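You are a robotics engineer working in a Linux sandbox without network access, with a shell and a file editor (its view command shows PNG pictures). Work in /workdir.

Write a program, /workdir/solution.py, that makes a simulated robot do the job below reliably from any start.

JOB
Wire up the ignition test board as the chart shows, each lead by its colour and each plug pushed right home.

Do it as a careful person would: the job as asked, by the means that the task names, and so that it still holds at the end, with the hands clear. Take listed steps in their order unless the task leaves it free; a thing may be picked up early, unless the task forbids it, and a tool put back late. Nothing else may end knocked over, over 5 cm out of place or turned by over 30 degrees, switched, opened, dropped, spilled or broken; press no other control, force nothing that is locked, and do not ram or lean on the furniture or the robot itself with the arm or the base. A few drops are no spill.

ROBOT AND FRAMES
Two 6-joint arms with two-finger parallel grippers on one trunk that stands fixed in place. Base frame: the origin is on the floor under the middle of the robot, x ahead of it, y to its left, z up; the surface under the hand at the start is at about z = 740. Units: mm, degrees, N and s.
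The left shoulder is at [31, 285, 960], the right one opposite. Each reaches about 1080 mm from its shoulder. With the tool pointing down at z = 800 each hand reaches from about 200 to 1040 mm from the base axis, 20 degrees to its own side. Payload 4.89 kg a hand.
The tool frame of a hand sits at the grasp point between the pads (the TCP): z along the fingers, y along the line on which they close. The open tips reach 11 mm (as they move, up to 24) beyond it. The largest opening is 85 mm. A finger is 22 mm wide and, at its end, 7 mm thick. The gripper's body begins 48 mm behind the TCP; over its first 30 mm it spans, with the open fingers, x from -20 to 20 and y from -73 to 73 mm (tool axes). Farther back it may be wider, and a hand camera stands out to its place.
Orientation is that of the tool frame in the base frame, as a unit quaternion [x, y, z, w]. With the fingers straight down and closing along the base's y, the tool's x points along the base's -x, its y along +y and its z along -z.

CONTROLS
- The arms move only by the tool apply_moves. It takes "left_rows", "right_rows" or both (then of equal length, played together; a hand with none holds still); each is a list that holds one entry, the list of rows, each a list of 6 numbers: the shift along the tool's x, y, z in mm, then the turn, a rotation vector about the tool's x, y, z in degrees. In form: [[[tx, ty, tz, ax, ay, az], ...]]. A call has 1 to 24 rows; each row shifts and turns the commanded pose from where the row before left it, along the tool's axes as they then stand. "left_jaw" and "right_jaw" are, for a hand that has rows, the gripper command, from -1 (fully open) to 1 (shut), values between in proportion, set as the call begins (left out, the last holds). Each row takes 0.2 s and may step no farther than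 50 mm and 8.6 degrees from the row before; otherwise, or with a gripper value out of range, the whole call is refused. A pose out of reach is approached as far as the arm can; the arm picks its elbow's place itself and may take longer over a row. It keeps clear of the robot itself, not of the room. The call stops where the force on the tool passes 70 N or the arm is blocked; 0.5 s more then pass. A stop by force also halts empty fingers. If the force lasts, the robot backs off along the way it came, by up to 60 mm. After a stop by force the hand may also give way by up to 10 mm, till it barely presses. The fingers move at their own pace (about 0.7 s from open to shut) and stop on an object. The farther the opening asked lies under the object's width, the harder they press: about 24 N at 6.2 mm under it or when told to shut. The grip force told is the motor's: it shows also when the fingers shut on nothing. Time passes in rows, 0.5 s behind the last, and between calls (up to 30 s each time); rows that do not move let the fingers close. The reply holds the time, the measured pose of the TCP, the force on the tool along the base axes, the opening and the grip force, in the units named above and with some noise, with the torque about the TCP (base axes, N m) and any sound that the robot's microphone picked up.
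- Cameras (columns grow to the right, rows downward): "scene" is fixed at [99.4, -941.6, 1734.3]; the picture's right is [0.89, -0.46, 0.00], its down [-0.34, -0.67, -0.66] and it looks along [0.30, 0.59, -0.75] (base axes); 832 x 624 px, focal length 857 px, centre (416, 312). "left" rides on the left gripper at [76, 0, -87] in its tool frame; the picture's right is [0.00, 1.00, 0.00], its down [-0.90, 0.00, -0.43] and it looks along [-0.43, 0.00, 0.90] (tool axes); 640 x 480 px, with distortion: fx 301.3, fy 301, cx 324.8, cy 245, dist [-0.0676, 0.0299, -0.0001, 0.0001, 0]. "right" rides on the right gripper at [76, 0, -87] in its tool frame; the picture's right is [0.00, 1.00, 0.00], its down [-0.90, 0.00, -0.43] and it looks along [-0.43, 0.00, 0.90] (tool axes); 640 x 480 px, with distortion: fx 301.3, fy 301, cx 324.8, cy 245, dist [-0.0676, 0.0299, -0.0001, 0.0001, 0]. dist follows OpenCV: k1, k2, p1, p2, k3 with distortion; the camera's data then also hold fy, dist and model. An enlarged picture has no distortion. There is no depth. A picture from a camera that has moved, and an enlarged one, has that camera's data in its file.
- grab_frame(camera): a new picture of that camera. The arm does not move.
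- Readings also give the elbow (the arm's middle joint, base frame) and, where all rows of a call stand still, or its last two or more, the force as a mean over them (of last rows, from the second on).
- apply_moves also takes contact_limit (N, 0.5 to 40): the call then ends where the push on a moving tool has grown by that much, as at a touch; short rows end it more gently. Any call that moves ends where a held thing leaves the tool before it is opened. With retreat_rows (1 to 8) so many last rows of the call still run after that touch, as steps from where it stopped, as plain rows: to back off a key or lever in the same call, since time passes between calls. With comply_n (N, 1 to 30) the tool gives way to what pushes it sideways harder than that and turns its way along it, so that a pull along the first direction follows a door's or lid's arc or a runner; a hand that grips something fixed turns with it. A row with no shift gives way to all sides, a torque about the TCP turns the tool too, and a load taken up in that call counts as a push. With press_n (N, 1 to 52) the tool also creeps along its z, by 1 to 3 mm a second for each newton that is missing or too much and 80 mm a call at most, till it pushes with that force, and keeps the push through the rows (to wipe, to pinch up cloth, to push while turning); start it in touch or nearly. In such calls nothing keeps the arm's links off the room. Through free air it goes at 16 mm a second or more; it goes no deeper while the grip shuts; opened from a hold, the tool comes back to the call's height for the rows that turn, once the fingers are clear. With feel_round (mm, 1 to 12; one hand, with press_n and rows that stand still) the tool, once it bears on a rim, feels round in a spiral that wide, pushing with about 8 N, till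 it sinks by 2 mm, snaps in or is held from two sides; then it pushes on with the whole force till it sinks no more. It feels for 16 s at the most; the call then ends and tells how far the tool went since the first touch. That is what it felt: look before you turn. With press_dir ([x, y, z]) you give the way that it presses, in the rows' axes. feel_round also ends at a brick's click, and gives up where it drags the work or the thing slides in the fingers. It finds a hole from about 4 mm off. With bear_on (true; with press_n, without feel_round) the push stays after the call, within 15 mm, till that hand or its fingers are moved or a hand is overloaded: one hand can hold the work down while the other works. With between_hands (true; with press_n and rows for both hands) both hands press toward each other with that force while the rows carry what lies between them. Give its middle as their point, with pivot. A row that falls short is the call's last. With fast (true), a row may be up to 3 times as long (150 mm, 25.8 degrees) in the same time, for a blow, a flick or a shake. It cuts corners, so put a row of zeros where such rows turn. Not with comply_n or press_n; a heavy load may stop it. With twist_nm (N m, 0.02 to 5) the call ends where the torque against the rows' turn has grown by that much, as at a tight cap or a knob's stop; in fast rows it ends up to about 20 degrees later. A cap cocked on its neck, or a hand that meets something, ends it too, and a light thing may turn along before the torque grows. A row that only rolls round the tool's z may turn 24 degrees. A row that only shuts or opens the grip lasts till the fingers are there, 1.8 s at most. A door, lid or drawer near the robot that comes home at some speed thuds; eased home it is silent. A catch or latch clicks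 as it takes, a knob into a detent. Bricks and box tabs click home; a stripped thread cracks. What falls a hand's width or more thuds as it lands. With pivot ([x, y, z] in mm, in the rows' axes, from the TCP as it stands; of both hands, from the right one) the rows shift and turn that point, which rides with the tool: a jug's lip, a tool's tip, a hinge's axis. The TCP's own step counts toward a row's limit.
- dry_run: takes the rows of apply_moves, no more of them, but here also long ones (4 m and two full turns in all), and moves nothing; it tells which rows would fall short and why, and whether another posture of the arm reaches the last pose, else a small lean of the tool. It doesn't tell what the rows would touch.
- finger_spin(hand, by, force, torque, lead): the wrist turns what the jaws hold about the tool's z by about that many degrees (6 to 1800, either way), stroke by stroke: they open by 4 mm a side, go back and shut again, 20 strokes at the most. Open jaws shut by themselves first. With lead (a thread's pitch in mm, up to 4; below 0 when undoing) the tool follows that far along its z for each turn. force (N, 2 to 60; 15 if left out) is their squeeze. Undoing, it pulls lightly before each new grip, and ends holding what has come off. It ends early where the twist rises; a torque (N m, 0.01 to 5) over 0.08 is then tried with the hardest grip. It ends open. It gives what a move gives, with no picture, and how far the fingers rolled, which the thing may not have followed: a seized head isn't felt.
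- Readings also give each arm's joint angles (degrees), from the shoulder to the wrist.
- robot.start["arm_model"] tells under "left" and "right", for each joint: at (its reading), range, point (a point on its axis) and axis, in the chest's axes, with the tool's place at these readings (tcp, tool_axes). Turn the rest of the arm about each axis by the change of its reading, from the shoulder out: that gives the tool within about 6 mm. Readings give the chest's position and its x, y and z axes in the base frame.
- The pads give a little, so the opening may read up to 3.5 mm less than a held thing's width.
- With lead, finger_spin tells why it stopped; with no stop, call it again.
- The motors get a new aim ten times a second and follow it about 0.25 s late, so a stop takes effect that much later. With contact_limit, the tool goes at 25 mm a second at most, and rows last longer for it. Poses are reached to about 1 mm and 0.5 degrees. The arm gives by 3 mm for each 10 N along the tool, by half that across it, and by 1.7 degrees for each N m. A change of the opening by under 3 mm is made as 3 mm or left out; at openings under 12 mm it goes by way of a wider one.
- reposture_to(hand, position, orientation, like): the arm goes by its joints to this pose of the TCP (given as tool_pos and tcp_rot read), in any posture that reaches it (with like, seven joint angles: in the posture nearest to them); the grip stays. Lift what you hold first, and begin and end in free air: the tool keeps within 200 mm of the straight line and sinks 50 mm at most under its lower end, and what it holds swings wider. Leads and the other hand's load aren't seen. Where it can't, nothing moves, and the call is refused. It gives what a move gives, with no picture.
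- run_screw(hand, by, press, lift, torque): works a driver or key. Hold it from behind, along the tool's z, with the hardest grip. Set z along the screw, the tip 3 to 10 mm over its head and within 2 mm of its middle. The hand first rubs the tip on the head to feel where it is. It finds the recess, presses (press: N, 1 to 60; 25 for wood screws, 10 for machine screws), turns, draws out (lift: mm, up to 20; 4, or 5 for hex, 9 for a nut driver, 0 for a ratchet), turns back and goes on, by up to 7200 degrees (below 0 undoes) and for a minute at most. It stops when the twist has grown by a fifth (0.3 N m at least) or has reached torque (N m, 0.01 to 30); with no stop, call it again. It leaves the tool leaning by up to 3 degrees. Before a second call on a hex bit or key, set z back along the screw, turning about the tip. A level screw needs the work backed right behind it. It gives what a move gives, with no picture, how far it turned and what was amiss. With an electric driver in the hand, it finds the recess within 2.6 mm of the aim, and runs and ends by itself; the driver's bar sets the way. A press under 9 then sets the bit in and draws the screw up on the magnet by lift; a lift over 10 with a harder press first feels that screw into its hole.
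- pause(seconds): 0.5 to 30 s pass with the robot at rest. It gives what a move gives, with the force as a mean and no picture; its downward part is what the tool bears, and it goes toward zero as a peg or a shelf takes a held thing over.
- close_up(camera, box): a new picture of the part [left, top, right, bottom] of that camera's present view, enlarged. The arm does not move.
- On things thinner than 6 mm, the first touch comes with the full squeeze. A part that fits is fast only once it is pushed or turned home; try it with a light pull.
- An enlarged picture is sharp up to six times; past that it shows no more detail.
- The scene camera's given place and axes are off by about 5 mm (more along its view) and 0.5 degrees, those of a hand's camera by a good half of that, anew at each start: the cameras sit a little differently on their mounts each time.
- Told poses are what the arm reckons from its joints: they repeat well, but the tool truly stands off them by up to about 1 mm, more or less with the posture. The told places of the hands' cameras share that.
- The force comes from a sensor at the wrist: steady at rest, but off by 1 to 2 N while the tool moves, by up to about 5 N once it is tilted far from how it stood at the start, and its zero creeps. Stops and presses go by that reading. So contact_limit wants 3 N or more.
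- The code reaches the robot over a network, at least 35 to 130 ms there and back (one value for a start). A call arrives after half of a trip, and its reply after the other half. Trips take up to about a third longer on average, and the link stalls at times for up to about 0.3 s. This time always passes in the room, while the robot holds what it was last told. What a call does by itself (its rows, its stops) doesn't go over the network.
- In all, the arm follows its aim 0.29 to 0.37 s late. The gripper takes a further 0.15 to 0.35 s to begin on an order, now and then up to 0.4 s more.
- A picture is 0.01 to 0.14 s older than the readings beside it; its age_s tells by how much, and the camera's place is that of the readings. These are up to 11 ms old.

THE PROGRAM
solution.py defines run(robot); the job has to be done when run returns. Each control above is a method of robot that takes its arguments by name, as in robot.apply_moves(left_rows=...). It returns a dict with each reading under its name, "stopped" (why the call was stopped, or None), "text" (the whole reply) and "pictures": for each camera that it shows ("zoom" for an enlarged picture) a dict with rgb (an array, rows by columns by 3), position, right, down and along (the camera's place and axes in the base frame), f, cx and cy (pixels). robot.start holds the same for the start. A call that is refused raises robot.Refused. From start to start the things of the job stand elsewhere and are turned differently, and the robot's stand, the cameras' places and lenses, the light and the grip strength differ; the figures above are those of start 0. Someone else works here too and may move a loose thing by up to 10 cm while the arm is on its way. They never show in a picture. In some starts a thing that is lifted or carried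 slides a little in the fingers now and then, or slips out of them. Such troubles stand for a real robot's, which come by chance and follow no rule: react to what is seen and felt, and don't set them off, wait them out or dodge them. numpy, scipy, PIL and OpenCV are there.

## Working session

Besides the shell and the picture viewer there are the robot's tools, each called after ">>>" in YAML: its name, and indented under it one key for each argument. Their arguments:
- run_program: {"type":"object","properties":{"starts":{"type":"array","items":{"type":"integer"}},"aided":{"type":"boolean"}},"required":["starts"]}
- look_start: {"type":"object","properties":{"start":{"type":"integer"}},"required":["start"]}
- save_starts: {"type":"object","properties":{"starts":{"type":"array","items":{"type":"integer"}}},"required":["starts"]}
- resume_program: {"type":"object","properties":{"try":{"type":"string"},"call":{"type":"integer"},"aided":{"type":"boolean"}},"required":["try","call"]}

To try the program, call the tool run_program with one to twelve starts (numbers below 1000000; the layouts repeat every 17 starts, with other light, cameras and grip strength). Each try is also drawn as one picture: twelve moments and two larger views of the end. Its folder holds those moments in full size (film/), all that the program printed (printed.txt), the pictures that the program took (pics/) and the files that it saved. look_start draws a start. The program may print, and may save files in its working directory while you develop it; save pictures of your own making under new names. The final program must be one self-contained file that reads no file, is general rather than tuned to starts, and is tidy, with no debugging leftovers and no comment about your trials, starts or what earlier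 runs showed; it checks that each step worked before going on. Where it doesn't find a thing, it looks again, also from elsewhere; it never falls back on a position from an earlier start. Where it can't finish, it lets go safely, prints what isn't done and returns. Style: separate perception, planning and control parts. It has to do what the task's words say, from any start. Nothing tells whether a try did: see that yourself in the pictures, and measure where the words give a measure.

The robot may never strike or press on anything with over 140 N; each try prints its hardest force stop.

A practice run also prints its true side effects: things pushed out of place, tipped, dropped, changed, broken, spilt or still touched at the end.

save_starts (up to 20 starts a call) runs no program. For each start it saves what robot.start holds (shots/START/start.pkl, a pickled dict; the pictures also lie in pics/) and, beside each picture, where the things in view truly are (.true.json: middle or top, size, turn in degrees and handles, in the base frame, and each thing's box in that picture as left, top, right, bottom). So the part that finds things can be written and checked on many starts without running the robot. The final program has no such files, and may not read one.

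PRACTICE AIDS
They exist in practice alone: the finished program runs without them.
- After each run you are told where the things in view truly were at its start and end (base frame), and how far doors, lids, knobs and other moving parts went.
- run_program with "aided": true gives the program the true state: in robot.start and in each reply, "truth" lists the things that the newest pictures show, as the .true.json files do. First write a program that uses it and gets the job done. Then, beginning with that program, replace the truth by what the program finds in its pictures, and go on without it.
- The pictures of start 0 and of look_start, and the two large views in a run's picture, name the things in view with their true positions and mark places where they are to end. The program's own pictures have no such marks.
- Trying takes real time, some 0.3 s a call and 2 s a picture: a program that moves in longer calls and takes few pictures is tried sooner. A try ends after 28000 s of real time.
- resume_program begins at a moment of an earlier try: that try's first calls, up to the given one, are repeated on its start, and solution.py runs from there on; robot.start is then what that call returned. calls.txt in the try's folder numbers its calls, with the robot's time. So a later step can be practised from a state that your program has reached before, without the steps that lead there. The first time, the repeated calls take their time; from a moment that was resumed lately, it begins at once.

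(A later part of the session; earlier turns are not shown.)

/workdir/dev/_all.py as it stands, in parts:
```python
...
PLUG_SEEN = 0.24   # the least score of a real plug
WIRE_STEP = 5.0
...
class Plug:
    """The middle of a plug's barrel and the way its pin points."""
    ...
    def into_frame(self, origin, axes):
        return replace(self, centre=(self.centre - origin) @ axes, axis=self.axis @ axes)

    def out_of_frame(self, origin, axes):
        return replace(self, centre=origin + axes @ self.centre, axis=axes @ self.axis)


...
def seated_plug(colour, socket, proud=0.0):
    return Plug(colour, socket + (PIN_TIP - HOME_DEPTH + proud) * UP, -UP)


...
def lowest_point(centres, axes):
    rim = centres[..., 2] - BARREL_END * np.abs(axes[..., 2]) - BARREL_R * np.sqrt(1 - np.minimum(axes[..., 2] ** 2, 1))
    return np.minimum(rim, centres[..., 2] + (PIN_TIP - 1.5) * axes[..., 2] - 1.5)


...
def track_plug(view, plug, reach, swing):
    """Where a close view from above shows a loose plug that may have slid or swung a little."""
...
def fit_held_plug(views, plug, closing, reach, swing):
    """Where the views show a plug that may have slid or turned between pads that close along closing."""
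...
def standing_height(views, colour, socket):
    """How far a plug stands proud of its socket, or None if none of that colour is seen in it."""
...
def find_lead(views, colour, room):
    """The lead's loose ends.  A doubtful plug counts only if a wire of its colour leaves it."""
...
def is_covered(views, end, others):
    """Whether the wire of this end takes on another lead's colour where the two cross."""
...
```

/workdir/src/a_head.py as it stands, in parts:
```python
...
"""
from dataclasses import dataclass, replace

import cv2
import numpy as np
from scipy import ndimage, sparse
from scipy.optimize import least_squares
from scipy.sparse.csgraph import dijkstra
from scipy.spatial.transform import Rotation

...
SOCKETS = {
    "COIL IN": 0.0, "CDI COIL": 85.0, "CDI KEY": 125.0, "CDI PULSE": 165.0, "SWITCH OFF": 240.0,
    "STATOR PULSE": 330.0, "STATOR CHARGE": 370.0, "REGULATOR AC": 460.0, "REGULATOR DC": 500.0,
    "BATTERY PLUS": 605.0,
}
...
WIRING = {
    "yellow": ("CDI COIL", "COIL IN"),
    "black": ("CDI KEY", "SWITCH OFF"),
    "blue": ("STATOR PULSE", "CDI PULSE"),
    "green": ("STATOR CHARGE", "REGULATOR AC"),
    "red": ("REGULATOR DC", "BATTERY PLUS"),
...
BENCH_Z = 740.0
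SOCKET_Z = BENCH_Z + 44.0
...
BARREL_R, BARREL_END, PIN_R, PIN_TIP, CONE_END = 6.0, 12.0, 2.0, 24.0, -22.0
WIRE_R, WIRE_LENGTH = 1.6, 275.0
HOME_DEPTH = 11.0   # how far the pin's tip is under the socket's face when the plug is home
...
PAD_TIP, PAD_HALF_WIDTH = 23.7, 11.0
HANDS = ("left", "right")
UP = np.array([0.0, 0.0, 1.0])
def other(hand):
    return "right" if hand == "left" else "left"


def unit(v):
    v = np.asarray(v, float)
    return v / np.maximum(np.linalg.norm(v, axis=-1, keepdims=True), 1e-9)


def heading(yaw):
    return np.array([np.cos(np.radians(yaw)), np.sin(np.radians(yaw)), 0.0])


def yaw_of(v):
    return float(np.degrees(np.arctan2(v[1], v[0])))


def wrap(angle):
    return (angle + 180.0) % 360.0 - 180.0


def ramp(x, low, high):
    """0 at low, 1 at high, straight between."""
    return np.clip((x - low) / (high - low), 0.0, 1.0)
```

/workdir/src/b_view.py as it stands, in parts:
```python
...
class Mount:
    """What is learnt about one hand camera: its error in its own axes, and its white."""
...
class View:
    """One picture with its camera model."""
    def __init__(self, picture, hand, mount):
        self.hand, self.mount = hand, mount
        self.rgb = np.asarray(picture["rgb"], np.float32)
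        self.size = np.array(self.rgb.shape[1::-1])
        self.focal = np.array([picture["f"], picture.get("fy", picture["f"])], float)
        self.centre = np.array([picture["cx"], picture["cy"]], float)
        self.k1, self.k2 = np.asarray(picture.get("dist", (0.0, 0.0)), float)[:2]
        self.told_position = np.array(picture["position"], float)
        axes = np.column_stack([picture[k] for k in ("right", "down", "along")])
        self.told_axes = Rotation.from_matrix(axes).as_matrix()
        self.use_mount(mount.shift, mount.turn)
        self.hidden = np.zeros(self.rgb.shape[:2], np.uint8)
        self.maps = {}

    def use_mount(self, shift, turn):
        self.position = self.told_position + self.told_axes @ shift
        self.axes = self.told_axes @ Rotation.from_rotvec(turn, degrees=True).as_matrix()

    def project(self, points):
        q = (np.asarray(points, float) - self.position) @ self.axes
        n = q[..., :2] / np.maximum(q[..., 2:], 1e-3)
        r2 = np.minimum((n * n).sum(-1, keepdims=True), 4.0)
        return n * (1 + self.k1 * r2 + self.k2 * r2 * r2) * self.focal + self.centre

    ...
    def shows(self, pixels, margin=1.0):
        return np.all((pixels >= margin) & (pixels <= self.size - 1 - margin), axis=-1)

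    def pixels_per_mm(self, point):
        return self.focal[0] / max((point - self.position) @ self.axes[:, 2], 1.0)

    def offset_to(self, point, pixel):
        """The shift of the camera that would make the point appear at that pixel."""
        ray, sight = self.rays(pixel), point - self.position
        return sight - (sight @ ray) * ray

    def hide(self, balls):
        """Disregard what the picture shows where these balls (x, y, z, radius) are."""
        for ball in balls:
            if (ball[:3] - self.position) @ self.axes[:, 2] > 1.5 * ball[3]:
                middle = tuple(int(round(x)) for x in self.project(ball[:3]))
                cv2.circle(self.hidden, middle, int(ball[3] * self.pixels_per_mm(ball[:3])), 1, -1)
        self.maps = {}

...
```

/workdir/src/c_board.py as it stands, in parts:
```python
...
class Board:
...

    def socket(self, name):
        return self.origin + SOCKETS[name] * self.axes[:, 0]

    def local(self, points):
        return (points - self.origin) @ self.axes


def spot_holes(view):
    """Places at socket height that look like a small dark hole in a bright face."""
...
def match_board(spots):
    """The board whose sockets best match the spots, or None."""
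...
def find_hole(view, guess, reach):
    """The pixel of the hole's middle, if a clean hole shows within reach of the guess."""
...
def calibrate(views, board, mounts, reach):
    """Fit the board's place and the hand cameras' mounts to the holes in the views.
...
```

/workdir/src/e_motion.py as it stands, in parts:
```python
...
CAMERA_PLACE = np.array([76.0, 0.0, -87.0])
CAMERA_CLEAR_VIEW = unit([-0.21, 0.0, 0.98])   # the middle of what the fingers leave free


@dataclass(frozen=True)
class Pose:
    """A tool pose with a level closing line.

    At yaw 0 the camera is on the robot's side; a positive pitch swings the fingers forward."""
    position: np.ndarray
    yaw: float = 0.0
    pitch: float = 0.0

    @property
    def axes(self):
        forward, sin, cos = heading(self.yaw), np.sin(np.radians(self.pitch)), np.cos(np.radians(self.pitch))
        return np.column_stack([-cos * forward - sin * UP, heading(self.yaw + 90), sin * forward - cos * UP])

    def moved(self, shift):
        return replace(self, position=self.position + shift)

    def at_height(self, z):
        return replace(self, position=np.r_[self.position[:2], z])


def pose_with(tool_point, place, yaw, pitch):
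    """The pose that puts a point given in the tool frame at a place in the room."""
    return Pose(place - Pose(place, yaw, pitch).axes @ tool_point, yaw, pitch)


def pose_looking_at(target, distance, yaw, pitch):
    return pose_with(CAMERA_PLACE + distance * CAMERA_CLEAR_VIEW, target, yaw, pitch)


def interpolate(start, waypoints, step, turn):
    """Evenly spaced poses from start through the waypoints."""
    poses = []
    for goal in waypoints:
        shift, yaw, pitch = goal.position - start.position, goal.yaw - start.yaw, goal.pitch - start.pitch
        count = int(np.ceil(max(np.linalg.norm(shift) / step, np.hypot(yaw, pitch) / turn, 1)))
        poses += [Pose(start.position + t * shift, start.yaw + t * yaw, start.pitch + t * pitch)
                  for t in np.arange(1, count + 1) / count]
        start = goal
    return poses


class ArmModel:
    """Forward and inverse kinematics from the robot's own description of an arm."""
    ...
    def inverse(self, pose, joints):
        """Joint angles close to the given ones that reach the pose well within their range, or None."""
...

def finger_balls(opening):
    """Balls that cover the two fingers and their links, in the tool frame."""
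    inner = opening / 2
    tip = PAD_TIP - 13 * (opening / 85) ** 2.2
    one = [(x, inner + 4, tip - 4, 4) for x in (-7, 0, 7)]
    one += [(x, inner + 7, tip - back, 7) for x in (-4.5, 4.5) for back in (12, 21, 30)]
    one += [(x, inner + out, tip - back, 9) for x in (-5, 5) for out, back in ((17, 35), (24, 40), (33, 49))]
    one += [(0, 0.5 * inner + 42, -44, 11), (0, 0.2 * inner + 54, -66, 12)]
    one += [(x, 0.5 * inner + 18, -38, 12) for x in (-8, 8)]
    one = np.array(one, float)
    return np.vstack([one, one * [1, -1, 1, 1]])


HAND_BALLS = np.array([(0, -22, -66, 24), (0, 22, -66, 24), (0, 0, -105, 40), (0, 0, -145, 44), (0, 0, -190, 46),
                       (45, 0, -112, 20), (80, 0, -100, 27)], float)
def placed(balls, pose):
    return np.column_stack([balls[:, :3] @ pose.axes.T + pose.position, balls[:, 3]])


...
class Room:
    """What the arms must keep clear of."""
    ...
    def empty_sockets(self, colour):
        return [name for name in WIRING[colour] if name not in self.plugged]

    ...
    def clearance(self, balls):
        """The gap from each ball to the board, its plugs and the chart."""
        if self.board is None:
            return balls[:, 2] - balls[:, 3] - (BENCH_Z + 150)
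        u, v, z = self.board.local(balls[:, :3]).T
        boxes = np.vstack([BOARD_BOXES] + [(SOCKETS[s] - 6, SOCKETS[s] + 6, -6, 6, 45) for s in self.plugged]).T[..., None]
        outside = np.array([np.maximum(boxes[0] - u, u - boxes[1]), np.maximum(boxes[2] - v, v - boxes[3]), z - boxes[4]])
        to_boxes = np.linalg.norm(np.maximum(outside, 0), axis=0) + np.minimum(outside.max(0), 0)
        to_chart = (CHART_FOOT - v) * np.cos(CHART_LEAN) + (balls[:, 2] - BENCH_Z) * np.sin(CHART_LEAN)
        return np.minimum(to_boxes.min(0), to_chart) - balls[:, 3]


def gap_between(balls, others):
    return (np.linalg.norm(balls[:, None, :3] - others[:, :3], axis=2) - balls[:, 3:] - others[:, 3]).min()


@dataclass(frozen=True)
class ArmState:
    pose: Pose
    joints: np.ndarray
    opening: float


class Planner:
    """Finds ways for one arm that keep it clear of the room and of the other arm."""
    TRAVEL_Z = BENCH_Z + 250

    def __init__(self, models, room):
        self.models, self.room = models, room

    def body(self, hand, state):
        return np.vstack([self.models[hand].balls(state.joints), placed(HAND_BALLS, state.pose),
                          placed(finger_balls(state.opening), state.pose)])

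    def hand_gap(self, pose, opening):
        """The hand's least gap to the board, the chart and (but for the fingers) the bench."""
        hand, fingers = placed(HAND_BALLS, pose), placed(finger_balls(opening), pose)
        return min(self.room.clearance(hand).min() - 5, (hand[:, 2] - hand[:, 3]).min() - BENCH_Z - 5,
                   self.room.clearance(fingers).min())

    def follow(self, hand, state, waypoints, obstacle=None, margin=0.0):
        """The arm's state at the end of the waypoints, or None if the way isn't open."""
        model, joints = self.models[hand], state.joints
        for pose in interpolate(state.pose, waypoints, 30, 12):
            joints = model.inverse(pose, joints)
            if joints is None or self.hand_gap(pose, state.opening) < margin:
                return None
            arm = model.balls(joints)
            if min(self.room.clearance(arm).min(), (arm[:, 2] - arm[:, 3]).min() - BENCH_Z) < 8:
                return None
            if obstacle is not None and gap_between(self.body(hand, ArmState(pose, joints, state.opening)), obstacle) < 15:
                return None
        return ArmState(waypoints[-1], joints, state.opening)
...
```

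```bash
cd /workdir && python - <<'E'
p='src/e_motion.py'; s=open(p).read()
old=s[s.index("def gap_between("):]
new='''def gap_between(balls, others):
    if not len(others):
        return np.inf
    return (np.linalg.norm(balls[:, None, :3] - others[:, :3], axis=2) - balls[:, 3:] - others[:, 3]).min()


@dataclass(frozen=True)
class ArmState:
    hand: str
    pose: Pose
    joints: np.ndarray
    opening: float


class Router:
    """Finds ways for one arm that keep it clear of the room and of the other arm."""

    def __init__(self, models, room):
        self.models, self.room = models, room

    def body(self, state):
        return np.vstack([self.models[state.hand].balls(state.joints), placed(HAND_BALLS, state.pose),
                          placed(finger_balls(state.opening), state.pose)])

    def follow(self, state, waypoints, obstacle=(), margin=0.0):
        """The arm's state at the end of the waypoints, or None if the way isn't open."""
        model = self.models[state.hand]
        for pose in interpolate(state.pose, waypoints, 30, 12):
            state = replace(state, pose=pose, joints=model.inverse(pose, state.joints))
            if state.joints is None or self.room.hand_gap(pose, state.opening) < margin:
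                return None
            arm = model.balls(state.joints)
            if min(self.room.clearance(arm).min(), (arm[:, 2] - arm[:, 3]).min() - BENCH_Z) < 8:
                return None
            if gap_between(self.body(state), obstacle) < 15:
                return None
        return state

    def route(self, state, goal, obstacle=()):
        """Waypoints to the goal that pass over the leads' arches, and the state there; or None."""
        start = state.pose
        for z, by_middle in ((TRAVEL_Z, False), (TRAVEL_Z + 70, False), (TRAVEL_Z + 30, True)):
            way = [start.at_height(max(start.position[2], z)), goal.at_height(max(goal.position[2], z)), goal]
            if by_middle:
                middle = (way[0].position + way[1].position) / 2
                way.insert(1, Pose(np.r_[430, middle[1:]], (start.yaw + goal.yaw) / 2, 0))
            reached = self.follow(state, way, obstacle)
            if reached is not None:
                return way, reached
        return None


'''
s=s.replace(old,new)
s=s.replace('''        return np.minimum(to_boxes.min(0), to_chart) - balls[:, 3]
''','''        return np.minimum(to_boxes.min(0), to_chart) - balls[:, 3]

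    def hand_gap(self, pose, opening):
        """The hand's least gap to the board, the chart and (but for the fingers) the bench."""
        hand, fingers = placed(HAND_BALLS, pose), placed(finger_balls(opening), pose)
        gaps = self.clearance(np.vstack([hand + [0, 0, 0, 5], fingers]))
        return min(gaps.min(), (hand[:, 2] - hand[:, 3]).min() - BENCH_Z - 5)
''')
s=s.replace('''CAMERA_CLEAR_VIEW = unit([-0.21, 0.0, 0.98])   # the middle of what the fingers leave free
''','''CAMERA_CLEAR_VIEW = unit([-0.21, 0.0, 0.98])   # the middle of what the fingers leave free
TRAVEL_Z = BENCH_Z + 230
''')
s=s.replace('''        count = int(np.ceil(max(np.linalg.norm(shift) / step, np.hypot(yaw, pitch) / turn, 1)))''','''        count = int(np.ceil(max(np.linalg.norm(shift) / step, np.hypot(yaw, pitch) / turn, 1) - 1e-6))''')
s=s.replace("def finger_balls(opening):","@cache\ndef finger_balls(opening):")
open(p,'w').write(s)
p='src/c_board.py'; s=open(p).read()
s=s.replace('''    def socket(self, name):
        return self.origin + SOCKETS[name] * self.axes[:, 0]
''','''    def place(self, along, back, z):
        return np.r_[(self.origin + self.axes @ [along, back, 0])[:2], z]

    def socket(self, name):
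        return self.place(SOCKETS[name], 0, self.origin[2])
''').replace("    @property\n    def axes(self):","    @cached_property\n    def axes(self):")
open(p,'w').write(s)
p='src/a_head.py'; s=open(p).read()
s=s.replace("from dataclasses import dataclass, replace\n","from collections import Counter\nfrom dataclasses import dataclass, replace\nfrom functools import cache, cached_property\n").replace("from scipy import ndimage, sparse","from scipy import ndimage").replace("from scipy.sparse.csgraph import dijkstra\n","")
open(p,'w').write(s)
E
cat > src/f_plans.py <<'E'
# ======================================================================================
# Planning: grasps, and which plug goes next
# ======================================================================================

LEANS = (45, 52, 38)      # how far the hand leans back over the wire as it takes a plug, the best first
GRASP_OPENING = 26
HOVER = 60                # the height over a grasp from which the hand takes its first close look
TRAIL = 200               # how far from its plugged end a lead's other plug comes to lie, at most
BLOCKED = 10.0            # the cost of what can't be done


def parking_pose(hand):
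    return Pose(np.array([380.0, 520.0 if hand == "left" else -520.0, 1030.0]))


def survey_poses(target):
    """Three poses that look down on a place from the corners of a triangle."""
    over = pose_looking_at(target, 320, 0, -10)
    return [over.moved([0, 75, 0]), pose_looking_at(target, 330, 0, 10), over.moved([0, -75, 0])]


def grasp_pose(plug, lean):
    """The pads' low corner goes just past the barrel's axis, so that they bear on its rear half."""
    under = unit(plug.axis[2] * plug.axis - UP)
    slope = np.tan(np.radians(lean))
    corner = plug.point(-6.5 + 2.5 * (slope - 1 / slope)) + (BARREL_R - 1) * under
    return pose_with([-PAD_HALF_WIDTH, 0, PAD_TIP], corner, yaw_of(-plug.axis), plug.tilt - lean)


def upright_pose(held, tip_place, yaw):
    """The pose that stands a held plug (given in the tool frame) upright with its tip at a place."""
    return pose_with(held.point(PIN_TIP), tip_place, yaw, float(np.degrees(np.arctan2(held.axis[0], held.axis[2]))))


def carry_way(board, pose, held, socket):
    """From a grasp, low over the bench, to just over the socket; the plug is turned upright on the way."""
    centre = held.out_of_frame(pose.position, pose.axes).centre
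    rise = max(30, BENCH_Z + (60 if board.local(centre)[1] < -60 else 115) - centre[2])
    before = upright_pose(held, socket - 55 * board.axes[:, 1] + 22 * UP, board.yaw)
    halfway = (centre + socket - 55 * board.axes[:, 1]) / 2
    halfway[2] = max(centre[2] + rise, SOCKET_Z + 46)
    turned = pose_with(held.centre, halfway, 0.7 * pose.yaw + 0.3 * before.yaw, 0.4 * before.pitch)
    return [pose.moved(rise * UP), turned, before, upright_pose(held, socket + 18 * UP, board.yaw)]


def watch_poses(room, hand, socket):
    """Poses from which a hand's camera sees a socket from its own side, past the plugs that are in."""
    side = 1 if hand == "left" else -1
    for bearing, elevation in ((20, 35), (30, 35), (8, 35), (35, 45), (-15, 30), (0, 50)):
        pose = pose_looking_at(socket + 12 * UP, 300, room.board.yaw - side * (90 + bearing), 78 - elevation)
        sight = socket - np.outer(np.arange(16, 150, 4), pose.axes @ CAMERA_CLEAR_VIEW)
        if room.clearance(np.column_stack([sight, np.full(len(sight), BARREL_R + 1)])).min() > 0:
            yield pose


@dataclass(frozen=True)
class Transfer:
    """Taking a plug to a socket."""
    plug: Plug
    socket: str
    cost: float


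@dataclass(frozen=True)
class Shift:
    """Pinching a lead with an upright hand and laying its plug elsewhere."""
    colour: str
    pinch: Pose
    opening: float
    way: list
    cost: float


class Strategy:
    """Weighs the ways to go on with one lead.  A cost under 1 means that no trouble is expected."""

    def __init__(self, room, colour, ends, clutter):
        self.room, self.board, self.colour, self.ends, self.clutter = room, room.board, colour, ends, clutter
        self.sockets = room.empty_sockets(colour)

    def leans(self, plug):
        return (lean for lean in LEANS if self.room.hand_gap(grasp_pose(plug, lean), GRASP_OPENING) > 1.5)

    def crowding(self, pose, opening):
        """The gap from the closing fingers to the other leads."""
        return min(gap_between(placed(finger_balls(width), pose), self.clutter) for width in (opening, opening - 10))

    def grasp_cost(self, plug):
        lean = next(self.leans(plug), None)
        if lean is None:
            return BLOCKED
        return 1.6 * ramp(self.crowding(grasp_pose(plug, lean), GRASP_OPENING), 2.5, 0)

    def trailing_cost(self, first, second, socket):
        """How badly the second plug will lie once the first is in the socket."""
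        place = self.board.socket(socket)
        out = (second.centre - place) * [1, 1, 0]
        distance = np.linalg.norm(out)
        rest = np.r_[(place + out * min(1, TRAIL / distance))[:2], BENCH_Z + BARREL_R]
        along, back, _ = self.board.local(rest) - self.board.local(place)
        wire_side = -np.sign(first.axis @ self.board.axes[:, 0])
        past_hand = np.degrees(np.arctan2(wire_side * along, -back))
        return (1.2 * ramp(back, -125, -85) + 0.9 * ramp(past_hand, 25, -5) + 0.9 * ramp(distance, 175, 110)
                + 0.3 * ramp(gap_between(np.r_[rest, BARREL_R][None], self.clutter), 25, 5) + 0.001 * distance)

    def transfers(self, plugs=None):
        """All ways to plug in one of the loose ends, the best first."""
        plugs = plugs or [end.plug for end in self.ends]
        options = []
        for plug, second in zip(plugs, plugs[::-1]):
            cost = self.grasp_cost(plug)
            options += [Transfer(plug, name, cost + (self.trailing_cost(plug, second, name) if second is not plug else 0))
                        for name in self.sockets]
        return sorted(options, key=lambda option: option.cost)

    def resting_places(self, end):
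        """Better places on the bench for this end's plug, with what the next transfer would then cost."""
        partner = next((e.plug for e in self.ends if e is not end), None)
        plugged = [name for name in WIRING[self.colour] if name not in self.sockets]
        anchor = self.board.socket(plugged[0]) if plugged else partner.centre if partner else end.wire[-1]
        here = self.board.local(end.plug.centre)[0]
        for along in np.arange(here - 150, here + 151, 30):
            for back in np.arange(-110, -231, -24):
                place = self.board.place(along, back, BENCH_Z + BARREL_R)
                out = (place - anchor) * [1, 1, 0]
                distance, moved = np.linalg.norm(out), np.linalg.norm(place - end.plug.centre)
                if moved < 30 or not (TRAIL - 40 < distance < TRAIL + 5 if plugged else 230 < distance < 390):
                    continue
                plugs = [Plug(self.colour, place, unit(out))]
                if partner:
                    plugs.append(replace(partner, centre=partner.centre + max(distance - 305, 0) * unit(out)))
                crowded = ramp(gap_between(np.r_[place, BARREL_R][None], self.clutter), 35, 10)
                yield plugs[0], self.transfers(plugs)[0].cost + 0.6 * crowded + 0.002 * moved + 0.3 * ramp(back, -150, -110)

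    def pinches(self, end):
        """Upright grips on the plug or its wire: the pose, the opening, and how far along the wire it is."""
        handles = [(end.plug.centre, end.plug.axis, BARREL_R, 0.0)]
        handles += [(end.wire[i], unit(end.wire[i + 2] - end.wire[i - 2]), WIRE_R, i * WIRE_STEP - CONE_END)
                    for i in range(2, min(len(end.wire) - 2, 26))]
        for point, tangent, radius, distance in handles:
            opening = round(2 * radius + 13)
            tips = np.r_[point[:2], max(point[2] - radius - 6, BENCH_Z)]
            pose = pose_with([0, 0, PAD_TIP], tips, yaw_of(tangent), 0)
            if abs(tangent[2]) < 0.85 and self.room.hand_gap(pose, opening) > 2 and self.crowding(pose, opening) > 0.5:
                yield pose, opening, distance

    def shifts(self):
        """Ways to lay one of the ends where the next transfer is easier, the best first."""
        options = []
        for end in self.ends:
            places = sorted(self.resting_places(end), key=lambda place: place[1])[:5]
            for pinch, opening, distance in list(self.pinches(end))[:8:2]:
                for goal, cost in places:
                    swing = wrap(yaw_of(goal.axis) - yaw_of(end.plug.axis))
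                    arm = Rotation.from_euler("z", swing, degrees=True).apply(pinch.position - end.plug.centre)
                    on_board = self.board.local(end.plug.centre)[1] > -45
                    z = max(pinch.position[2] + 30, SOCKET_Z + PAD_TIP + 40 + distance if on_board else 0)
                    for yaw in (wrap(pinch.yaw), wrap(pinch.yaw + 180)):
                        start, down = replace(pinch, yaw=yaw), Pose(goal.centre + arm, yaw + swing)
                        down = down.at_height(max(down.position[2], BENCH_Z + PAD_TIP) + 2)
                        options.append(Shift(self.colour, start, opening, [start.at_height(z), down.at_height(z), down],
                                             cost + 0.003 * distance + 0.002 * abs(swing) + 0.0005 * abs(yaw)))
        return sorted(options, key=lambda option: option.cost)


E
cat > src/g_control.py <<'E'
# ======================================================================================
# Control: moving and looking
# ======================================================================================

class Hand:
    """Moves one hand and takes its pictures.  All hands share the robot's newest readings."""

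    def __init__(self, robot, name, readings):
        self.robot, self.name, self.readings = robot, name, readings
        self.model = ArmModel(robot.start["arm_model"][name], np.array(robot.start["chest position"]))
        self.mount = Mount(np.zeros(3), np.zeros(3), np.ones(3))
        self.pose = Pose(self.position)
        self.sounds = ""
        self.resync()
        self.lens = View(robot.start["pictures"][name], name, self.mount)
        self.lens_place = (self.lens.told_position - self.position) @ self.axes
        self.lens_axes = self.axes.T @ self.lens.told_axes

    def read(self, what):
        return np.array(self.readings[f"{self.name}_{what}"], float)

    position = property(lambda self: self.read("tool_pos"))
    axes = property(lambda self: Rotation.from_quat(self.read("tcp_rot")).as_matrix())
    force = property(lambda self: self.read("ft_force"))
    opening = property(lambda self: round(float(self.read("opening")), 1))
    state = property(lambda self: ArmState(self.name, self.pose, self.read("joint angles")[self.model.moving], self.opening))

    def resync(self):
        """Take the measured pose as the commanded one, as the robot does after a stop."""
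        self.commanded = self.position, self.axes
        side, along = self.axes[:, 1], self.axes[:, 2]
        yaw = self.pose.yaw + wrap(yaw_of(side) - 90 - self.pose.yaw)
        self.pose = Pose(self.position, yaw, float(np.degrees(np.arctan2(along @ heading(yaw), -along[2]))))

    def call(self, control, **arguments):
        reply = getattr(self.robot, control)(**arguments)
        self.readings.update({k: v for k, v in reply.items() if k.startswith(HANDS)})
        self.sounds += " ".join(line for line in reply["text"].splitlines() if line.startswith("heard"))
        return reply

    def move(self, waypoints, step=45.0, turn=8.0, opening=None, rest=1, **options):
        """Go through the waypoints and rest for some rows.  Returns why the robot stopped short, or None."""
        poses = interpolate(self.pose, list(waypoints) + [waypoints[-1]] * rest, step, turn)
        if opening is not None:
            options[f"{self.name}_jaw"] = float(np.clip(1 - 2 * opening / 85, -1, 1))
        while poses:
            rows = []
            while poses and len(rows) < 24:
                position, axes = self.commanded
                shift = (poses[0].position - position) @ axes
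                spin = Rotation.from_matrix(axes.T @ poses[0].axes).as_rotvec(degrees=True)
                share = min(1.0, 49 / max(np.linalg.norm(shift), 1), 8.5 / max(np.linalg.norm(spin), 1))
                rows.append([round(float(x), 5) for x in share * np.r_[shift, spin]])
                self.commanded = (position + share * axes @ shift,
                                  axes @ Rotation.from_rotvec(share * spin, degrees=True).as_matrix())
                if share == 1.0:
                    self.pose = poses.pop(0)
            reply = self.call("apply_moves", **{f"{self.name}_rows": [rows]}, **options)
            if reply["stopped"]:
                self.resync()
                return reply["stopped"]
        return None

    def settle(self, goal, **options):
        """Go to a pose in free air and take out what the arm falls short of it."""
        stopped = self.move([goal], step=12, turn=5, **options)
        for _ in range(2):
            miss = goal.position - self.position
            if stopped or not 0.3 < np.linalg.norm(miss) < 2.5:
                break
            stopped = self.move([self.pose.moved(miss)])
        return stopped

    def grip(self, opening):
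        return self.move([self.pose], opening=opening, rest=0)

    def fingers(self, margin):
        balls = finger_balls(self.opening)
        return np.column_stack([balls[:, :3] @ self.axes.T + self.position, balls[:, 3] + margin])

    def look(self):
        view = View(self.call("grab_frame", camera=self.name)["pictures"][self.name], self.name, self.mount)
        view.hide(self.fingers(2))
        return view

    def look_closely(self, target, radius):
        """An enlarged picture of what lies within radius of the target."""
        lens = self.lens
        lens.told_position, lens.told_axes = self.position + self.axes @ self.lens_place, self.axes @ self.lens_axes
        lens.use_mount(self.mount.shift, self.mount.turn)
        half = np.clip(radius * lens.pixels_per_mm(target), 40, 220) * np.array([4 / 3, 1])
        middle = np.clip(lens.project(target), half, lens.size - half)
        box = [int(round(x)) for x in np.r_[middle - half, middle + half]]
        return View(self.call("close_up", camera=self.name, box=box)["pictures"]["zoom"], self.name, self.mount)


class Robot:
    """The two hands, and moves that keep them clear of each other."""

    def __init__(self, robot, room):
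        readings = dict(robot.start)
        self.room = room
        self.hands = {name: Hand(robot, name, readings) for name in HANDS}
        self.router = Router({name: hand.model for name, hand in self.hands.items()}, room)

    def partner(self, hand):
        return self.hands[other(hand.name)]

    def nearest_first(self, place):
        """The two hands, first the one on whose half of the board the place is."""
        names = HANDS if self.room.board.local(place)[0] < 300 else HANDS[::-1]
        return [self.hands[name] for name in names]

    def go(self, hand, goal, opening=None):
        """Travel to a pose past the other arm as it stands.  Returns whether the hand got there."""
        route = self.router.route(hand.state, goal, self.router.body(self.partner(hand).state))
        return route is not None and not hand.move(route[0], opening=opening) and np.linalg.norm(hand.position - goal.position) < 5

    def park(self, hand):
        if np.linalg.norm(hand.position - parking_pose(hand.name).position) < 5:
            return
        if hand.position[2] < TRAVEL_Z - 60:
            hand.move([hand.pose.at_height(TRAVEL_Z)])
        self.go(hand, parking_pose(hand.name))

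    def go_alone(self, hand, goal, opening=None):
        """Like go, but the other hand makes way if it has to."""
        if self.go(hand, goal, opening):
            return True
        self.park(self.partner(hand))
        return self.go(hand, goal, opening)


E
cat > src/h_job.py <<'E'
# ======================================================================================
# Control: handling one plug
# ======================================================================================

def holds_plug(hand):
    return 2 * BARREL_R - 2 < hand.opening < 2 * BARREL_R + 2.5


def rise(hand, opening=None):
    """Let go if asked, and take the hand straight up out of the leads."""
    if opening is not None:
        hand.grip(opening)
    hand.move([hand.pose.moved(40 * UP), hand.pose.at_height(max(TRAVEL_Z, hand.pose.position[2] + 40))], step=30)


def sight_plug(hand, plug, reach, swing):
    view = hand.look_closely(plug.centre, 34 + reach)
    view.hide(hand.fingers(0))
    seen = track_plug(view, plug, reach, swing)
    return seen if seen.score > PLUG_SEEN else None


def pick(room, hand, plug, lean):
    """From the hover, take the plug, following it if it moves.  Returns it in the tool frame, or None."""
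    plug = sight_plug(hand, plug, 18, 40)
    for _ in range(4):
        if plug is None or room.hand_gap(grasp_pose(plug, lean), GRASP_OPENING) < 0:
            return None
        hand.move([grasp_pose(plug, lean).moved(15 * UP)], step=15, turn=6, opening=GRASP_OPENING)
        plug, before = sight_plug(hand, plug, 12, 30), plug
        if plug is not None and np.linalg.norm(plug.centre - before.centre) < 4 and plug.axis @ before.axis > 0.985:
            break
    else:
        return None

    grasp = grasp_pose(plug, lean)
    on_bench = lowest_point(plug.centre, plug.axis) < BENCH_Z + 4 and plug.tilt < 15
    hand.move([grasp.moved(7 * UP)], step=6, rest=0)
    touched = hand.move([grasp.moved(-3 * on_bench * UP)], step=1.5, contact_limit=4)
    if hand.position[2] > grasp.position[2] + 3.5:
        return None
    plug = sight_plug(hand, plug, 8, 20)
    if plug is None or abs(plug.into_frame(hand.position, hand.axes).centre[1]) > GRASP_OPENING / 2 - BARREL_R + 1:
        return None
    hand.move([grasp_pose(plug, lean).at_height(hand.position[2] + (0.7 if touched else 0))], step=4, turn=4, rest=0)
    hand.grip(0)
    if not holds_plug(hand):
        return None
    held = plug.into_frame(hand.position, hand.axes)
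    return replace(held, centre=held.centre * [1, 0, 1], axis=unit(held.axis * [1, 0, 1]))


class Plugging:
    """Brings a plug that hovers over its socket home, with the other hand's camera watching from the side."""

    def __init__(self, robot, hand, held, name):
        self.robot, self.hand, self.watcher, self.held = robot, hand, robot.partner(hand), held
        self.board, self.socket = robot.room.board, robot.room.board.socket(name)
        self.offsets = {}

    @property
    def plug(self):
        return self.held.out_of_frame(self.hand.position, self.hand.axes)

    @property
    def depth(self):
        return self.socket[2] - self.plug.point(PIN_TIP)[2]

    def pose(self, height):
        return upright_pose(self.held, self.socket + height * UP, self.board.yaw)

    def look(self, find_holes=False):
        """Both cameras' views, each shifted so that the socket's hole is where it belongs."""
        views = [hand.look_closely(self.socket + max(14 - self.depth, 14) * UP * 0.8, 30) for hand in (self.hand, self.watcher)]
        for view in views:
            pixel = find_hole(view, self.socket, 4) if find_holes else None
            if pixel is not None:
                self.offsets[view.hand] = view.offset_to(self.socket, pixel)
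            view.position = view.position + self.offsets.get(view.hand, 0)
        fingers = self.hand.fingers(0.5)
        closing = self.hand.axes[:, 1]
        views[1].hide(fingers[((fingers[:, :3] - self.hand.position) @ closing) * ((views[1].position - self.socket) @ closing) > 0])
        return views

    def measure(self, views, reach, swing):
        """Learn how the plug sits in the fingers.  Returns whether it was seen."""
        seen = fit_held_plug(views, self.plug, self.hand.axes[:, 1], reach, swing)
        if seen.score > HELD_SEEN:
            self.held = seen.into_frame(self.hand.position, self.hand.axes)
        return seen.score > HELD_SEEN

    def line_up(self, watch_pose):
        """Stand the plug upright just over the hole.  Returns whether that was seen to be so."""
        if self.hand.settle(self.pose(18)) or not self.robot.go(self.watcher, watch_pose):
            return False
        self.offsets = {}
        if not holds_plug(self.hand) or not self.measure(self.look(find_holes=True), 9, 32):
            return False
        for _ in range(4):
            if self.robot.room.hand_gap(self.pose(-HOME_DEPTH / 2), 2 * BARREL_R) < -1:
                return False
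            self.hand.move([self.pose(max(-self.depth, 10))], step=10, turn=6, rest=0) if self.plug.tilt < 84 else None
            if self.hand.settle(self.pose(3.5)) or not holds_plug(self.hand) or not self.measure(self.look(), 3, 8):
                return False
            if np.linalg.norm((self.plug.point(PIN_TIP) - self.socket)[:2]) < 0.6 and self.plug.tilt > 86.5:
                return True
        return np.linalg.norm((self.plug.point(PIN_TIP) - self.socket)[:2]) < 1.0

    def push(self):
        """Push the plug in.  Returns False if the pin stood on the rim instead."""
        hand = self.hand
        hand.sounds = ""
        top = hand.pose.moved((self.socket - self.plug.point(PIN_TIP)))
        hand.move([top.moved(1.5 * UP)], rest=3)
        rest_force = hand.force[2]
        hand.move([top.moved(-6.5 * UP)], step=2, rest=3)
        if self.depth < 3.6 and hand.force[2] - rest_force > 7:
            hand.move([top.moved(6 * UP)], step=4)
            return False
        for command in np.arange(14, 27, 2.5):
            stopped = hand.move([top.moved(-command * UP)], step=2, rest=2)
            pad_corner = hand.position + hand.axes @ [PAD_HALF_WIDTH, 0, PAD_TIP]
            if stopped or "snap" in hand.sounds or pad_corner[2] < self.socket[2] + 1.5 or hand.force[2] - rest_force > 32:
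                break
        return True

    def let_go(self):
        """Ease off, open, and draw back along the fingers."""
        hand = self.hand
        hand.move([hand.pose.at_height(hand.position[2] - 0.5)], step=3, rest=0)
        hand.grip(22)
        hand.move([hand.pose.moved(-55 * hand.pose.axes[:, 2])], step=14)

    def standing(self):
        """How far the released plug stands proud, or None if it isn't in the socket."""
        views = [hand.look_closely(self.socket + 14 * UP, 30) for hand in (self.hand, self.watcher)]
        return standing_height(views, self.held.colour, self.socket)


HELD_SEEN = 0.15


def press_down(hand, board, socket, proud):
    """Push a plug that stands in its socket home by the barrel's shoulder, the fingers astride its cone."""
    shoulder = socket + (PIN_TIP + BARREL_END - HOME_DEPTH + proud) * UP
    on_shoulder = pose_with([PAD_HALF_WIDTH - 1, 0, PAD_TIP], shoulder, board.yaw, 30)
    over = on_shoulder.moved(5 * UP)
    hand.move([over.moved(-45 * over.axes[:, 2])], step=20, opening=20, rest=0)
    hand.settle(over)
    hand.grip(8.5)
    hand.move([over], rest=3)
    rest_force, hand.sounds = hand.force[2], ""
    for command in np.arange(6, proud + 18, 2.5):
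        stopped = hand.move([on_shoulder.moved(-command * UP)], step=2, rest=2)
        if stopped or "snap" in hand.sounds or hand.force[2] - rest_force > 30:
            break
    hand.move([on_shoulder.moved(2 * UP)], step=4, rest=0)
    hand.grip(22)
    hand.move([hand.pose.moved(-55 * hand.pose.axes[:, 2])], step=14)


def withdraw(hand):
    """Leave the board's leads along the fingers, then upwards."""
    clear = hand.pose.moved(-70 * hand.pose.axes[:, 2])
    hand.move([clear, clear.at_height(max(TRAVEL_Z, clear.position[2]))], step=30)


def lay_down(board, hand, held, socket):
    """Put a held plug back on the bench before its socket."""
    along = board.local(socket)[0]
    flat = replace(hand.pose, pitch=max(hand.pose.pitch - 80, -50))
    hand.move([hand.pose.moved(20 * UP), hand.pose.moved(20 * UP - 80 * board.axes[:, 1])], step=20)
    low = pose_with(held.centre, board.place(along, -175, BENCH_Z + 12), flat.yaw, flat.pitch)
    hand.move([low.moved(45 * UP)], step=20)
    hand.move([low], step=5, contact_limit=4)
    rise(hand, GRASP_OPENING)


# ======================================================================================
# Control: the whole job
# ======================================================================================

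class Job:
    MOST_STEPS = 40
    MOST_SHIFTS = 3   # in a row for one lead, before an awkward grasp is tried anyway

    def __init__(self, robot):
        self.room = Room()
        self.robot = Robot(robot, self.room)
        self.views = [hand.lens for hand in ()]
        self.ends = {colour: [] for colour in WIRING}   # each lead's loose ends as last seen
        self.shifts, self.failures = Counter(), Counter()

    @property
    def board(self):
        return self.room.board

    def unfinished(self):
        return [colour for colour in WIRING if self.room.empty_sockets(colour)]

    # ---------------------------------------------------------------- looking round

    def find_board(self):
        """Find the row of sockets, and from it how the hand cameras sit.  Returns whether that worked."""
        views = []
        for x, y in ((480, 220), (560, 160), (420, 320)):
            for hand, side in zip(self.robot.hands.values(), (1, -1)):
                if self.robot.go(hand, Pose(np.array([x, side * y, 1030.0]))):
                    views.append(hand.look())
            self.room.board = match_board(np.concatenate([spot_holes(view) for view in views] or [np.zeros((0, 3))]))
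            if self.board is not None:
                break
        else:
            return False
        for hand, along in zip(self.robot.hands.values(), (130, 480)):
            for pose in (pose_looking_at(self.board.place(along, -30, SOCKET_Z), 210, 0, 25),
                         pose_looking_at(self.board.place(along, -20, SOCKET_Z), 280, 70 if along > 300 else -70, 25)):
                if self.robot.go_alone(hand, pose):
                    views.append(hand.look())
            views += self.look_round(self.board.place(along, -125, BENCH_Z))
        mounts = {name: hand.mount for name, hand in self.robot.hands.items()}
        for reach in (12, 4):
            self.room.board, counts = calibrate(views, self.board, mounts, reach)
        self.note_leads([view for view in views if view.survey])
        return min(counts.values()) >= 4

    def look_round(self, place):
        for hand in self.robot.nearest_first(place):
            views = [hand.look() for pose in survey_poses(place) if self.robot.go_alone(hand, pose, opening=GRASP_OPENING)]
            for view in views:
                view.survey = True
            if views:
                return views
        return []

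    def note_leads(self, views):
        """Remember the loose ends that the views show.  Returns the colours of the leads seen whole."""
        whole = set()
        for colour in self.unfinished():
            ends = find_lead(views, colour, self.room)
            if len(ends) == len(self.room.empty_sockets(colour)):
                whole.add(colour)
            if len(ends) >= len(self.ends[colour]):
                self.ends[colour] = ends
        for colour in whole:
            self.ends[colour] = [replace(end, covered=is_covered(views, end, self.others(colour))) for end in self.ends[colour]]
        return whole

    def others(self, colour):
        return [end for name in self.unfinished() if name != colour for end in self.ends[name]]

    def search(self, colour):
        """Look for a lead where it is thought to be, then farther afield.  Returns the leads seen whole."""
        points = [self.board.socket(name) for name in WIRING[colour] if name in self.room.plugged]
        points += [end.plug.centre for end in self.ends[colour]]
        along = self.board.local(np.mean(points or [self.board.socket(name) for name in WIRING[colour]], axis=0))[0]
        self.ends[colour], views = [], []
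        for aside, back in ((0, -125), (0, -20), (-170, -150), (170, -150)):
            views += self.look_round(self.board.place(along + aside, back, BENCH_Z))
            whole = self.note_leads(views)
            if colour in whole:
                break
        return whole

    # ---------------------------------------------------------------- choosing

    def strategy(self, colour):
        clutter = [end.balls for end in self.others(colour)]
        return Strategy(self.room, colour, self.ends[colour], np.vstack(clutter + [np.zeros((0, 4))]))

    def burden(self, colour):
        """Leads that lie on top go first, then those half plugged in, then the easy ones."""
        ends, begun = self.ends[colour], len(self.room.empty_sockets(colour)) == 1
        cost = min(self.strategy(colour).transfers()[0].cost, 2.5) if ends else 0
        return cost + 4 * sum(end.covered for end in ends) - 3 * begun + 1.5 * max(self.failures[colour] - 2, 0)

    def next_lead(self):
        """The lead to go on with, freshly seen."""
        fresh, searched = set(), set()
        while True:
            colour = min(self.unfinished(), key=self.burden)
            if colour in fresh | searched:
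                return colour
            fresh |= self.search(colour)
            searched.add(colour)

    # ---------------------------------------------------------------- acting

    def step(self):
        colour = self.next_lead()
        strategy = self.strategy(colour)
        transfers = strategy.transfers() if self.ends[colour] else []
        cost = transfers[0].cost if transfers else BLOCKED
        cost += 1.2 * (self.failures[colour] % 3 == 2)
        if cost > 1.1 and (self.shifts[colour] < self.MOST_SHIFTS or cost >= BLOCKED):
            if any(self.try_shift(shift) for shift in strategy.shifts()[:40] if shift.cost < cost):
                self.shifts[colour] += 1
                self.failures[colour] += self.failures[colour] % 3 == 2
                return
        for transfer in transfers:
            choice = self.hand_for(strategy, transfer)
            if choice is not None:
                if self.transfer(transfer, *choice):
                    self.shifts[colour] = self.failures[colour] = 0
                    return
                break
        self.failures[colour] += 1

    def hand_for(self, strategy, transfer):
        """A hand and a lean with which the whole transfer can be made, or None."""
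        router, socket = self.robot.router, self.board.socket(transfer.socket)
        for lean in strategy.leans(transfer.plug):
            grasp = grasp_pose(transfer.plug, lean)
            held = transfer.plug.into_frame(grasp.position, grasp.axes)
            for hand in self.robot.nearest_first(socket):
                route = router.route(replace(hand.state, opening=GRASP_OPENING), grasp.moved(HOVER * UP))
                state = route and router.follow(route[1], [grasp])
                if state and router.follow(replace(state, opening=2 * BARREL_R), carry_way(self.board, grasp, held, socket)):
                    return hand, lean
        return None

    def try_shift(self, shift):
        """Make the shift if a hand can.  Returns whether it was made."""
        router, over = self.robot.router, shift.pinch.moved(HOVER * UP)
        for hand in self.robot.nearest_first(shift.pinch.position):
            route = router.route(replace(hand.state, opening=shift.opening), over)
            if route and router.follow(route[1], [shift.pinch] + shift.way):
                break
        else:
            return False
        self.robot.park(self.robot.partner(hand))
        if self.robot.go(hand, over, shift.opening):
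            hand.move([shift.pinch.moved(14 * UP)], step=16, rest=0)
            hand.move([shift.pinch.moved(-2 * UP)], step=2, contact_limit=4)
            if hand.position[2] < shift.pinch.position[2] + 4:
                hand.grip(0)
                if not hand.move(shift.way[:-1] + [shift.way[-1].moved(10 * UP)], step=16, turn=6, rest=0):
                    hand.move(shift.way[-1:], step=3, contact_limit=4)
        rise(hand, shift.opening + 6)
        return True

    def transfer(self, transfer, hand, lean):
        """Take the plug to its socket.  Returns whether it is in."""
        colour, socket = transfer.plug.colour, self.board.socket(transfer.socket)
        self.robot.park(self.robot.partner(hand))
        if not self.robot.go(hand, grasp_pose(transfer.plug, lean).moved(HOVER * UP), opening=50):
            rise(hand)
            return False
        held = pick(self.room, hand, transfer.plug, lean)
        if held is None or hand.move(carry_way(self.board, hand.pose, held, socket), step=20, turn=7) or not holds_plug(hand):
            rise(hand, GRASP_OPENING)
            return False

        plugging = Plugging(self.robot, hand, held, transfer.socket)
        poses = list(watch_poses(self.room, plugging.watcher.name, socket))
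        if not any(holds_plug(hand) and plugging.line_up(pose) and plugging.push() for pose in poses):
            self.robot.park(plugging.watcher)
            lay_down(self.board, hand, plugging.held, socket) if hand.opening > 2 else rise(hand, GRASP_OPENING)
            return False
        snapped = "snap" in hand.sounds
        plugging.let_go()
        proud = plugging.standing()
        if proud is not None and (proud > 1.5 or not snapped):
            press_down(hand, self.board, socket, proud)
            proud = plugging.standing()
        self.robot.park(plugging.watcher)
        withdraw(hand)
        if proud is None and not snapped:
            return False
        self.room.plugged[transfer.socket] = colour
        self.ends[colour] = [end for end in self.ends[colour] if end.plug is not transfer.plug]
        return True

    def inspect(self):
        """Look at every plugged socket; press what stands proud.  Returns the sockets that aren't right."""
        faults = []
        for name, colour in sorted(self.room.plugged.items(), key=lambda item: SOCKETS[item[0]]):
            socket = self.board.socket(name)
            hand, proud = self.robot.nearest_first(socket)[0], None
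            for yaw in (0, 25, -25):
                if proud is None and self.robot.go_alone(hand, pose_looking_at(socket + 12 * UP, 300, self.board.yaw + yaw, 38)):
                    proud = standing_height([hand.look_closely(socket + 12 * UP, 30)], colour, socket)
            if proud is None or proud > 2.5:
                faults.append(name)
        return faults

    def work(self):
        """Do the job.  Returns what is left undone."""
        if not self.find_board():
            return ["the board wasn't found"]
        for _ in range(self.MOST_STEPS):
            if not self.unfinished():
                break
            self.step()
        faults = self.inspect()
        return ([f"no {colour} plug in {name}" for colour in WIRING for name in self.room.empty_sockets(colour)]
                + [f"the plug in {name} wasn't seen to be home" for name in faults])

    def stand_back(self):
        for hand in self.robot.hands.values():
            self.robot.park(hand)


def run(robot):
    job = Job(robot)
    undone = job.work()
    job.stand_back()
    print("Not done: " + "; ".join(undone) if undone else "All five leads are plugged in as the chart shows.")
E
python - <<'E'
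p='/workdir/src/b_view.py'; s=open(p).read()
s=s.replace("        self.maps = {}\n\n    def use_mount","        self.maps = {}\n        self.survey = False\n\n    def use_mount",1)
open(p,'w').write(s)
E
cat > dev/tail.txt <<'E'


# ---- development harness ----
import pickle as _pk, time as _tm, traceback as _tb
_LOG=[]; _REC=[]; _ST={'n':0,'t':0,'pic':0,'truth':{}}
np.set_printoptions(precision=1,suppress=True,linewidth=220)
def _log(*a): _LOG.append(f"[{_ST['n']} t{_ST['t']:.0f} p{_ST['pic']}] "+' '.join(str(x) for x in a))
class _Proxy:
    def __init__(s,r): s.r=r; s.start=r.start; s.Refused=r.Refused; _REC.append(('start',{},s.slim(r.start)))
    def slim(s,r): return {k:({c:{kk:vv for kk,vv in p.items() if kk!='rgb'} for c,p in v.items()} if k=='pictures' else v) for k,v in r.items()}
    def __getattr__(s,name):
        def f(**k):
            r=getattr(s.r,name)(**k); _ST['n']+=1; _ST['t']=r['time_s']; _REC.append((name,k,s.slim(r)))
            if name in('close_up','grab_frame'): _ST['pic']+=1; _ST['truth']=r.get('truth',[])
            if r['stopped'] and 'contact_limit' not in k: _log('  STOP',r['stopped'])
            for l in r['text'].splitlines():
                if l and not l.startswith(('left','right','chest','time')) and name=='apply_moves' and 'contact_limit' not in k: _log('  TXT',l[:150])
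            return r
        return f
def _tr(p):
    c=[t for t in _ST['truth'] if t['name']==p.colour+' plug']
    if not c: return ''
    m=p.point(6); t=min(c,key=lambda t:np.linalg.norm(t['centre']-m))
    return f" err{m-t['centre']} truetilt{90-t['tilt']}"
def _pl(p,b=None):
    if p is None: return 'None'
    c=p.centre if b is None else b.local(p.centre)+[0,0,44]
    return f"{p.colour} {c} yaw{yaw_of(p.axis):.0f} tilt{p.tilt:.0f} s{p.score:.2f}"
def _wrap(owner,name,after=None,before=None):
    g=globals(); f=g[name] if owner is None else getattr(owner,name)
    def w(*a,**k):
        if before: before(*a,**k)
        r=f(*a,**k)
        if after: after(r,*a,**k)
        return r
    if owner is None: g[name]=w
    else: setattr(owner,name,w)
def _ends(r,j,v):
    for c in j.unfinished(): _log('  ends' if c in r else '  old ',' | '.join(_pl(e.plug,j.board)+f" w{len(e.wire)}"+(' COV' if e.covered else '') for e in j.ends[c]) or c)
_wrap(Job,'note_leads',_ends)
_wrap(Job,'find_board',lambda r,j:_log('board',r,j.board,[(h.mount.shift,h.mount.turn) for h in j.robot.hands.values()]))
_wrap(Job,'transfer',lambda r,j,t,h,l:_log('TRANSFER ->',r),lambda j,t,h,l:_log('TRANSFER',_pl(t.plug,j.board),t.socket,f'cost{t.cost:.2f}',h.name,l))
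_wrap(Job,'try_shift',lambda r,j,s:r and _log('SHIFT',s.colour,j.board.local(s.pinch.position),'open',s.opening,'to',j.board.local(s.way[-1].position),f'yaw{s.pinch.yaw:.0f}>{s.way[-1].yaw:.0f} cost{s.cost:.2f}'))
_wrap(Job,'inspect',lambda r,j:_log('INSPECT',r))
_wrap(Robot,'go',lambda r,s,h,g,*a,**k:r or _log('  nogo',h.name,g.position,round(g.yaw),round(g.pitch),'at',h.position))
_wrap(None,'track_plug',lambda r,v,p,*a:_log('  track',_pl(r),'d',r.centre-p.centre,_tr(r)))
_wrap(None,'pick',lambda r,room,h,p,l:_log('  pick',r and (r.centre,round(yaw_of([r.axis[2],r.axis[0]]))),'open',h.opening,'grip',h.read('grip_force'),'z',h.position[2]))
_wrap(None,'fit_held_plug',lambda r,v,p,*a:_log('  held',_pl(r),'d',r.centre-p.centre,'dtip',r.point(24)-p.point(24),_tr(r)))
_wrap(Plugging,'line_up',lambda r,s,w:_log('  line_up',r,'miss',s.plug.point(24)-s.socket,'offs',{k:v for k,v in s.offsets.items()},'watch',round(w.yaw),round(w.pitch)))
def _pushlog(s): _ST['push']=len(_REC); _ST['ps']=s
def _pushed(r,s):
    h=s.hand.name; out=[]
    for n,k,q in _REC[_ST['push']:]:
        tip=np.array(q[h+'_tool_pos'])+Rotation.from_quat(q[h+'_tcp_rot']).as_matrix()@s.held.point(24)
        out.append(f"{s.socket[2]-tip[2]:.1f}/{q[h+'_ft_force'][2]:.0f}"+('*' if 'snap' in q['text'] else ''))
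    _log('  push',r,' '.join(out),'F',s.hand.force)
_wrap(Plugging,'push',_pushed,_pushlog)
_wrap(None,'standing_height',lambda r,v,c,s:_log('  standing',c,r,_tr(seated_plug(c,s))))
_wrap(None,'press_down',lambda r,h,*a:_log('  PRESS_DOWN',h.sounds))
_wrap(None,'lay_down',lambda r,*a:_log('  LAY_DOWN'))
_run=run
def run(robot):
    t=_tm.process_time()
    try: _run(_Proxy(robot))
    except Exception:
        _log(_tb.format_exc()); print(_tb.format_exc()[-600:])
    _log('cpu',round(_tm.process_time()-t))
    open('log.txt','w').write('\n'.join(_LOG)+'\n'); _pk.dump(_REC,open('rec.pkl','wb'))
    print(_LOG[-1],'T',sum('TRANSFER ->' in l for l in _LOG),'S',sum('SHIFT' in l for l in _LOG))
E
cat > dev/build.sh <<'E'
#!/bin/bash
cd /workdir
if [ "$1" = final ]; then cat src/*.py > solution.py; else cat src/*.py dev/tail.txt > solution.py; fi
python -c "exec(open('/workdir/solution.py').read())" && wc -l solution.py
E
chmod +x dev/build.sh; dev/build.sh
```

```text
1589 solution.py
```

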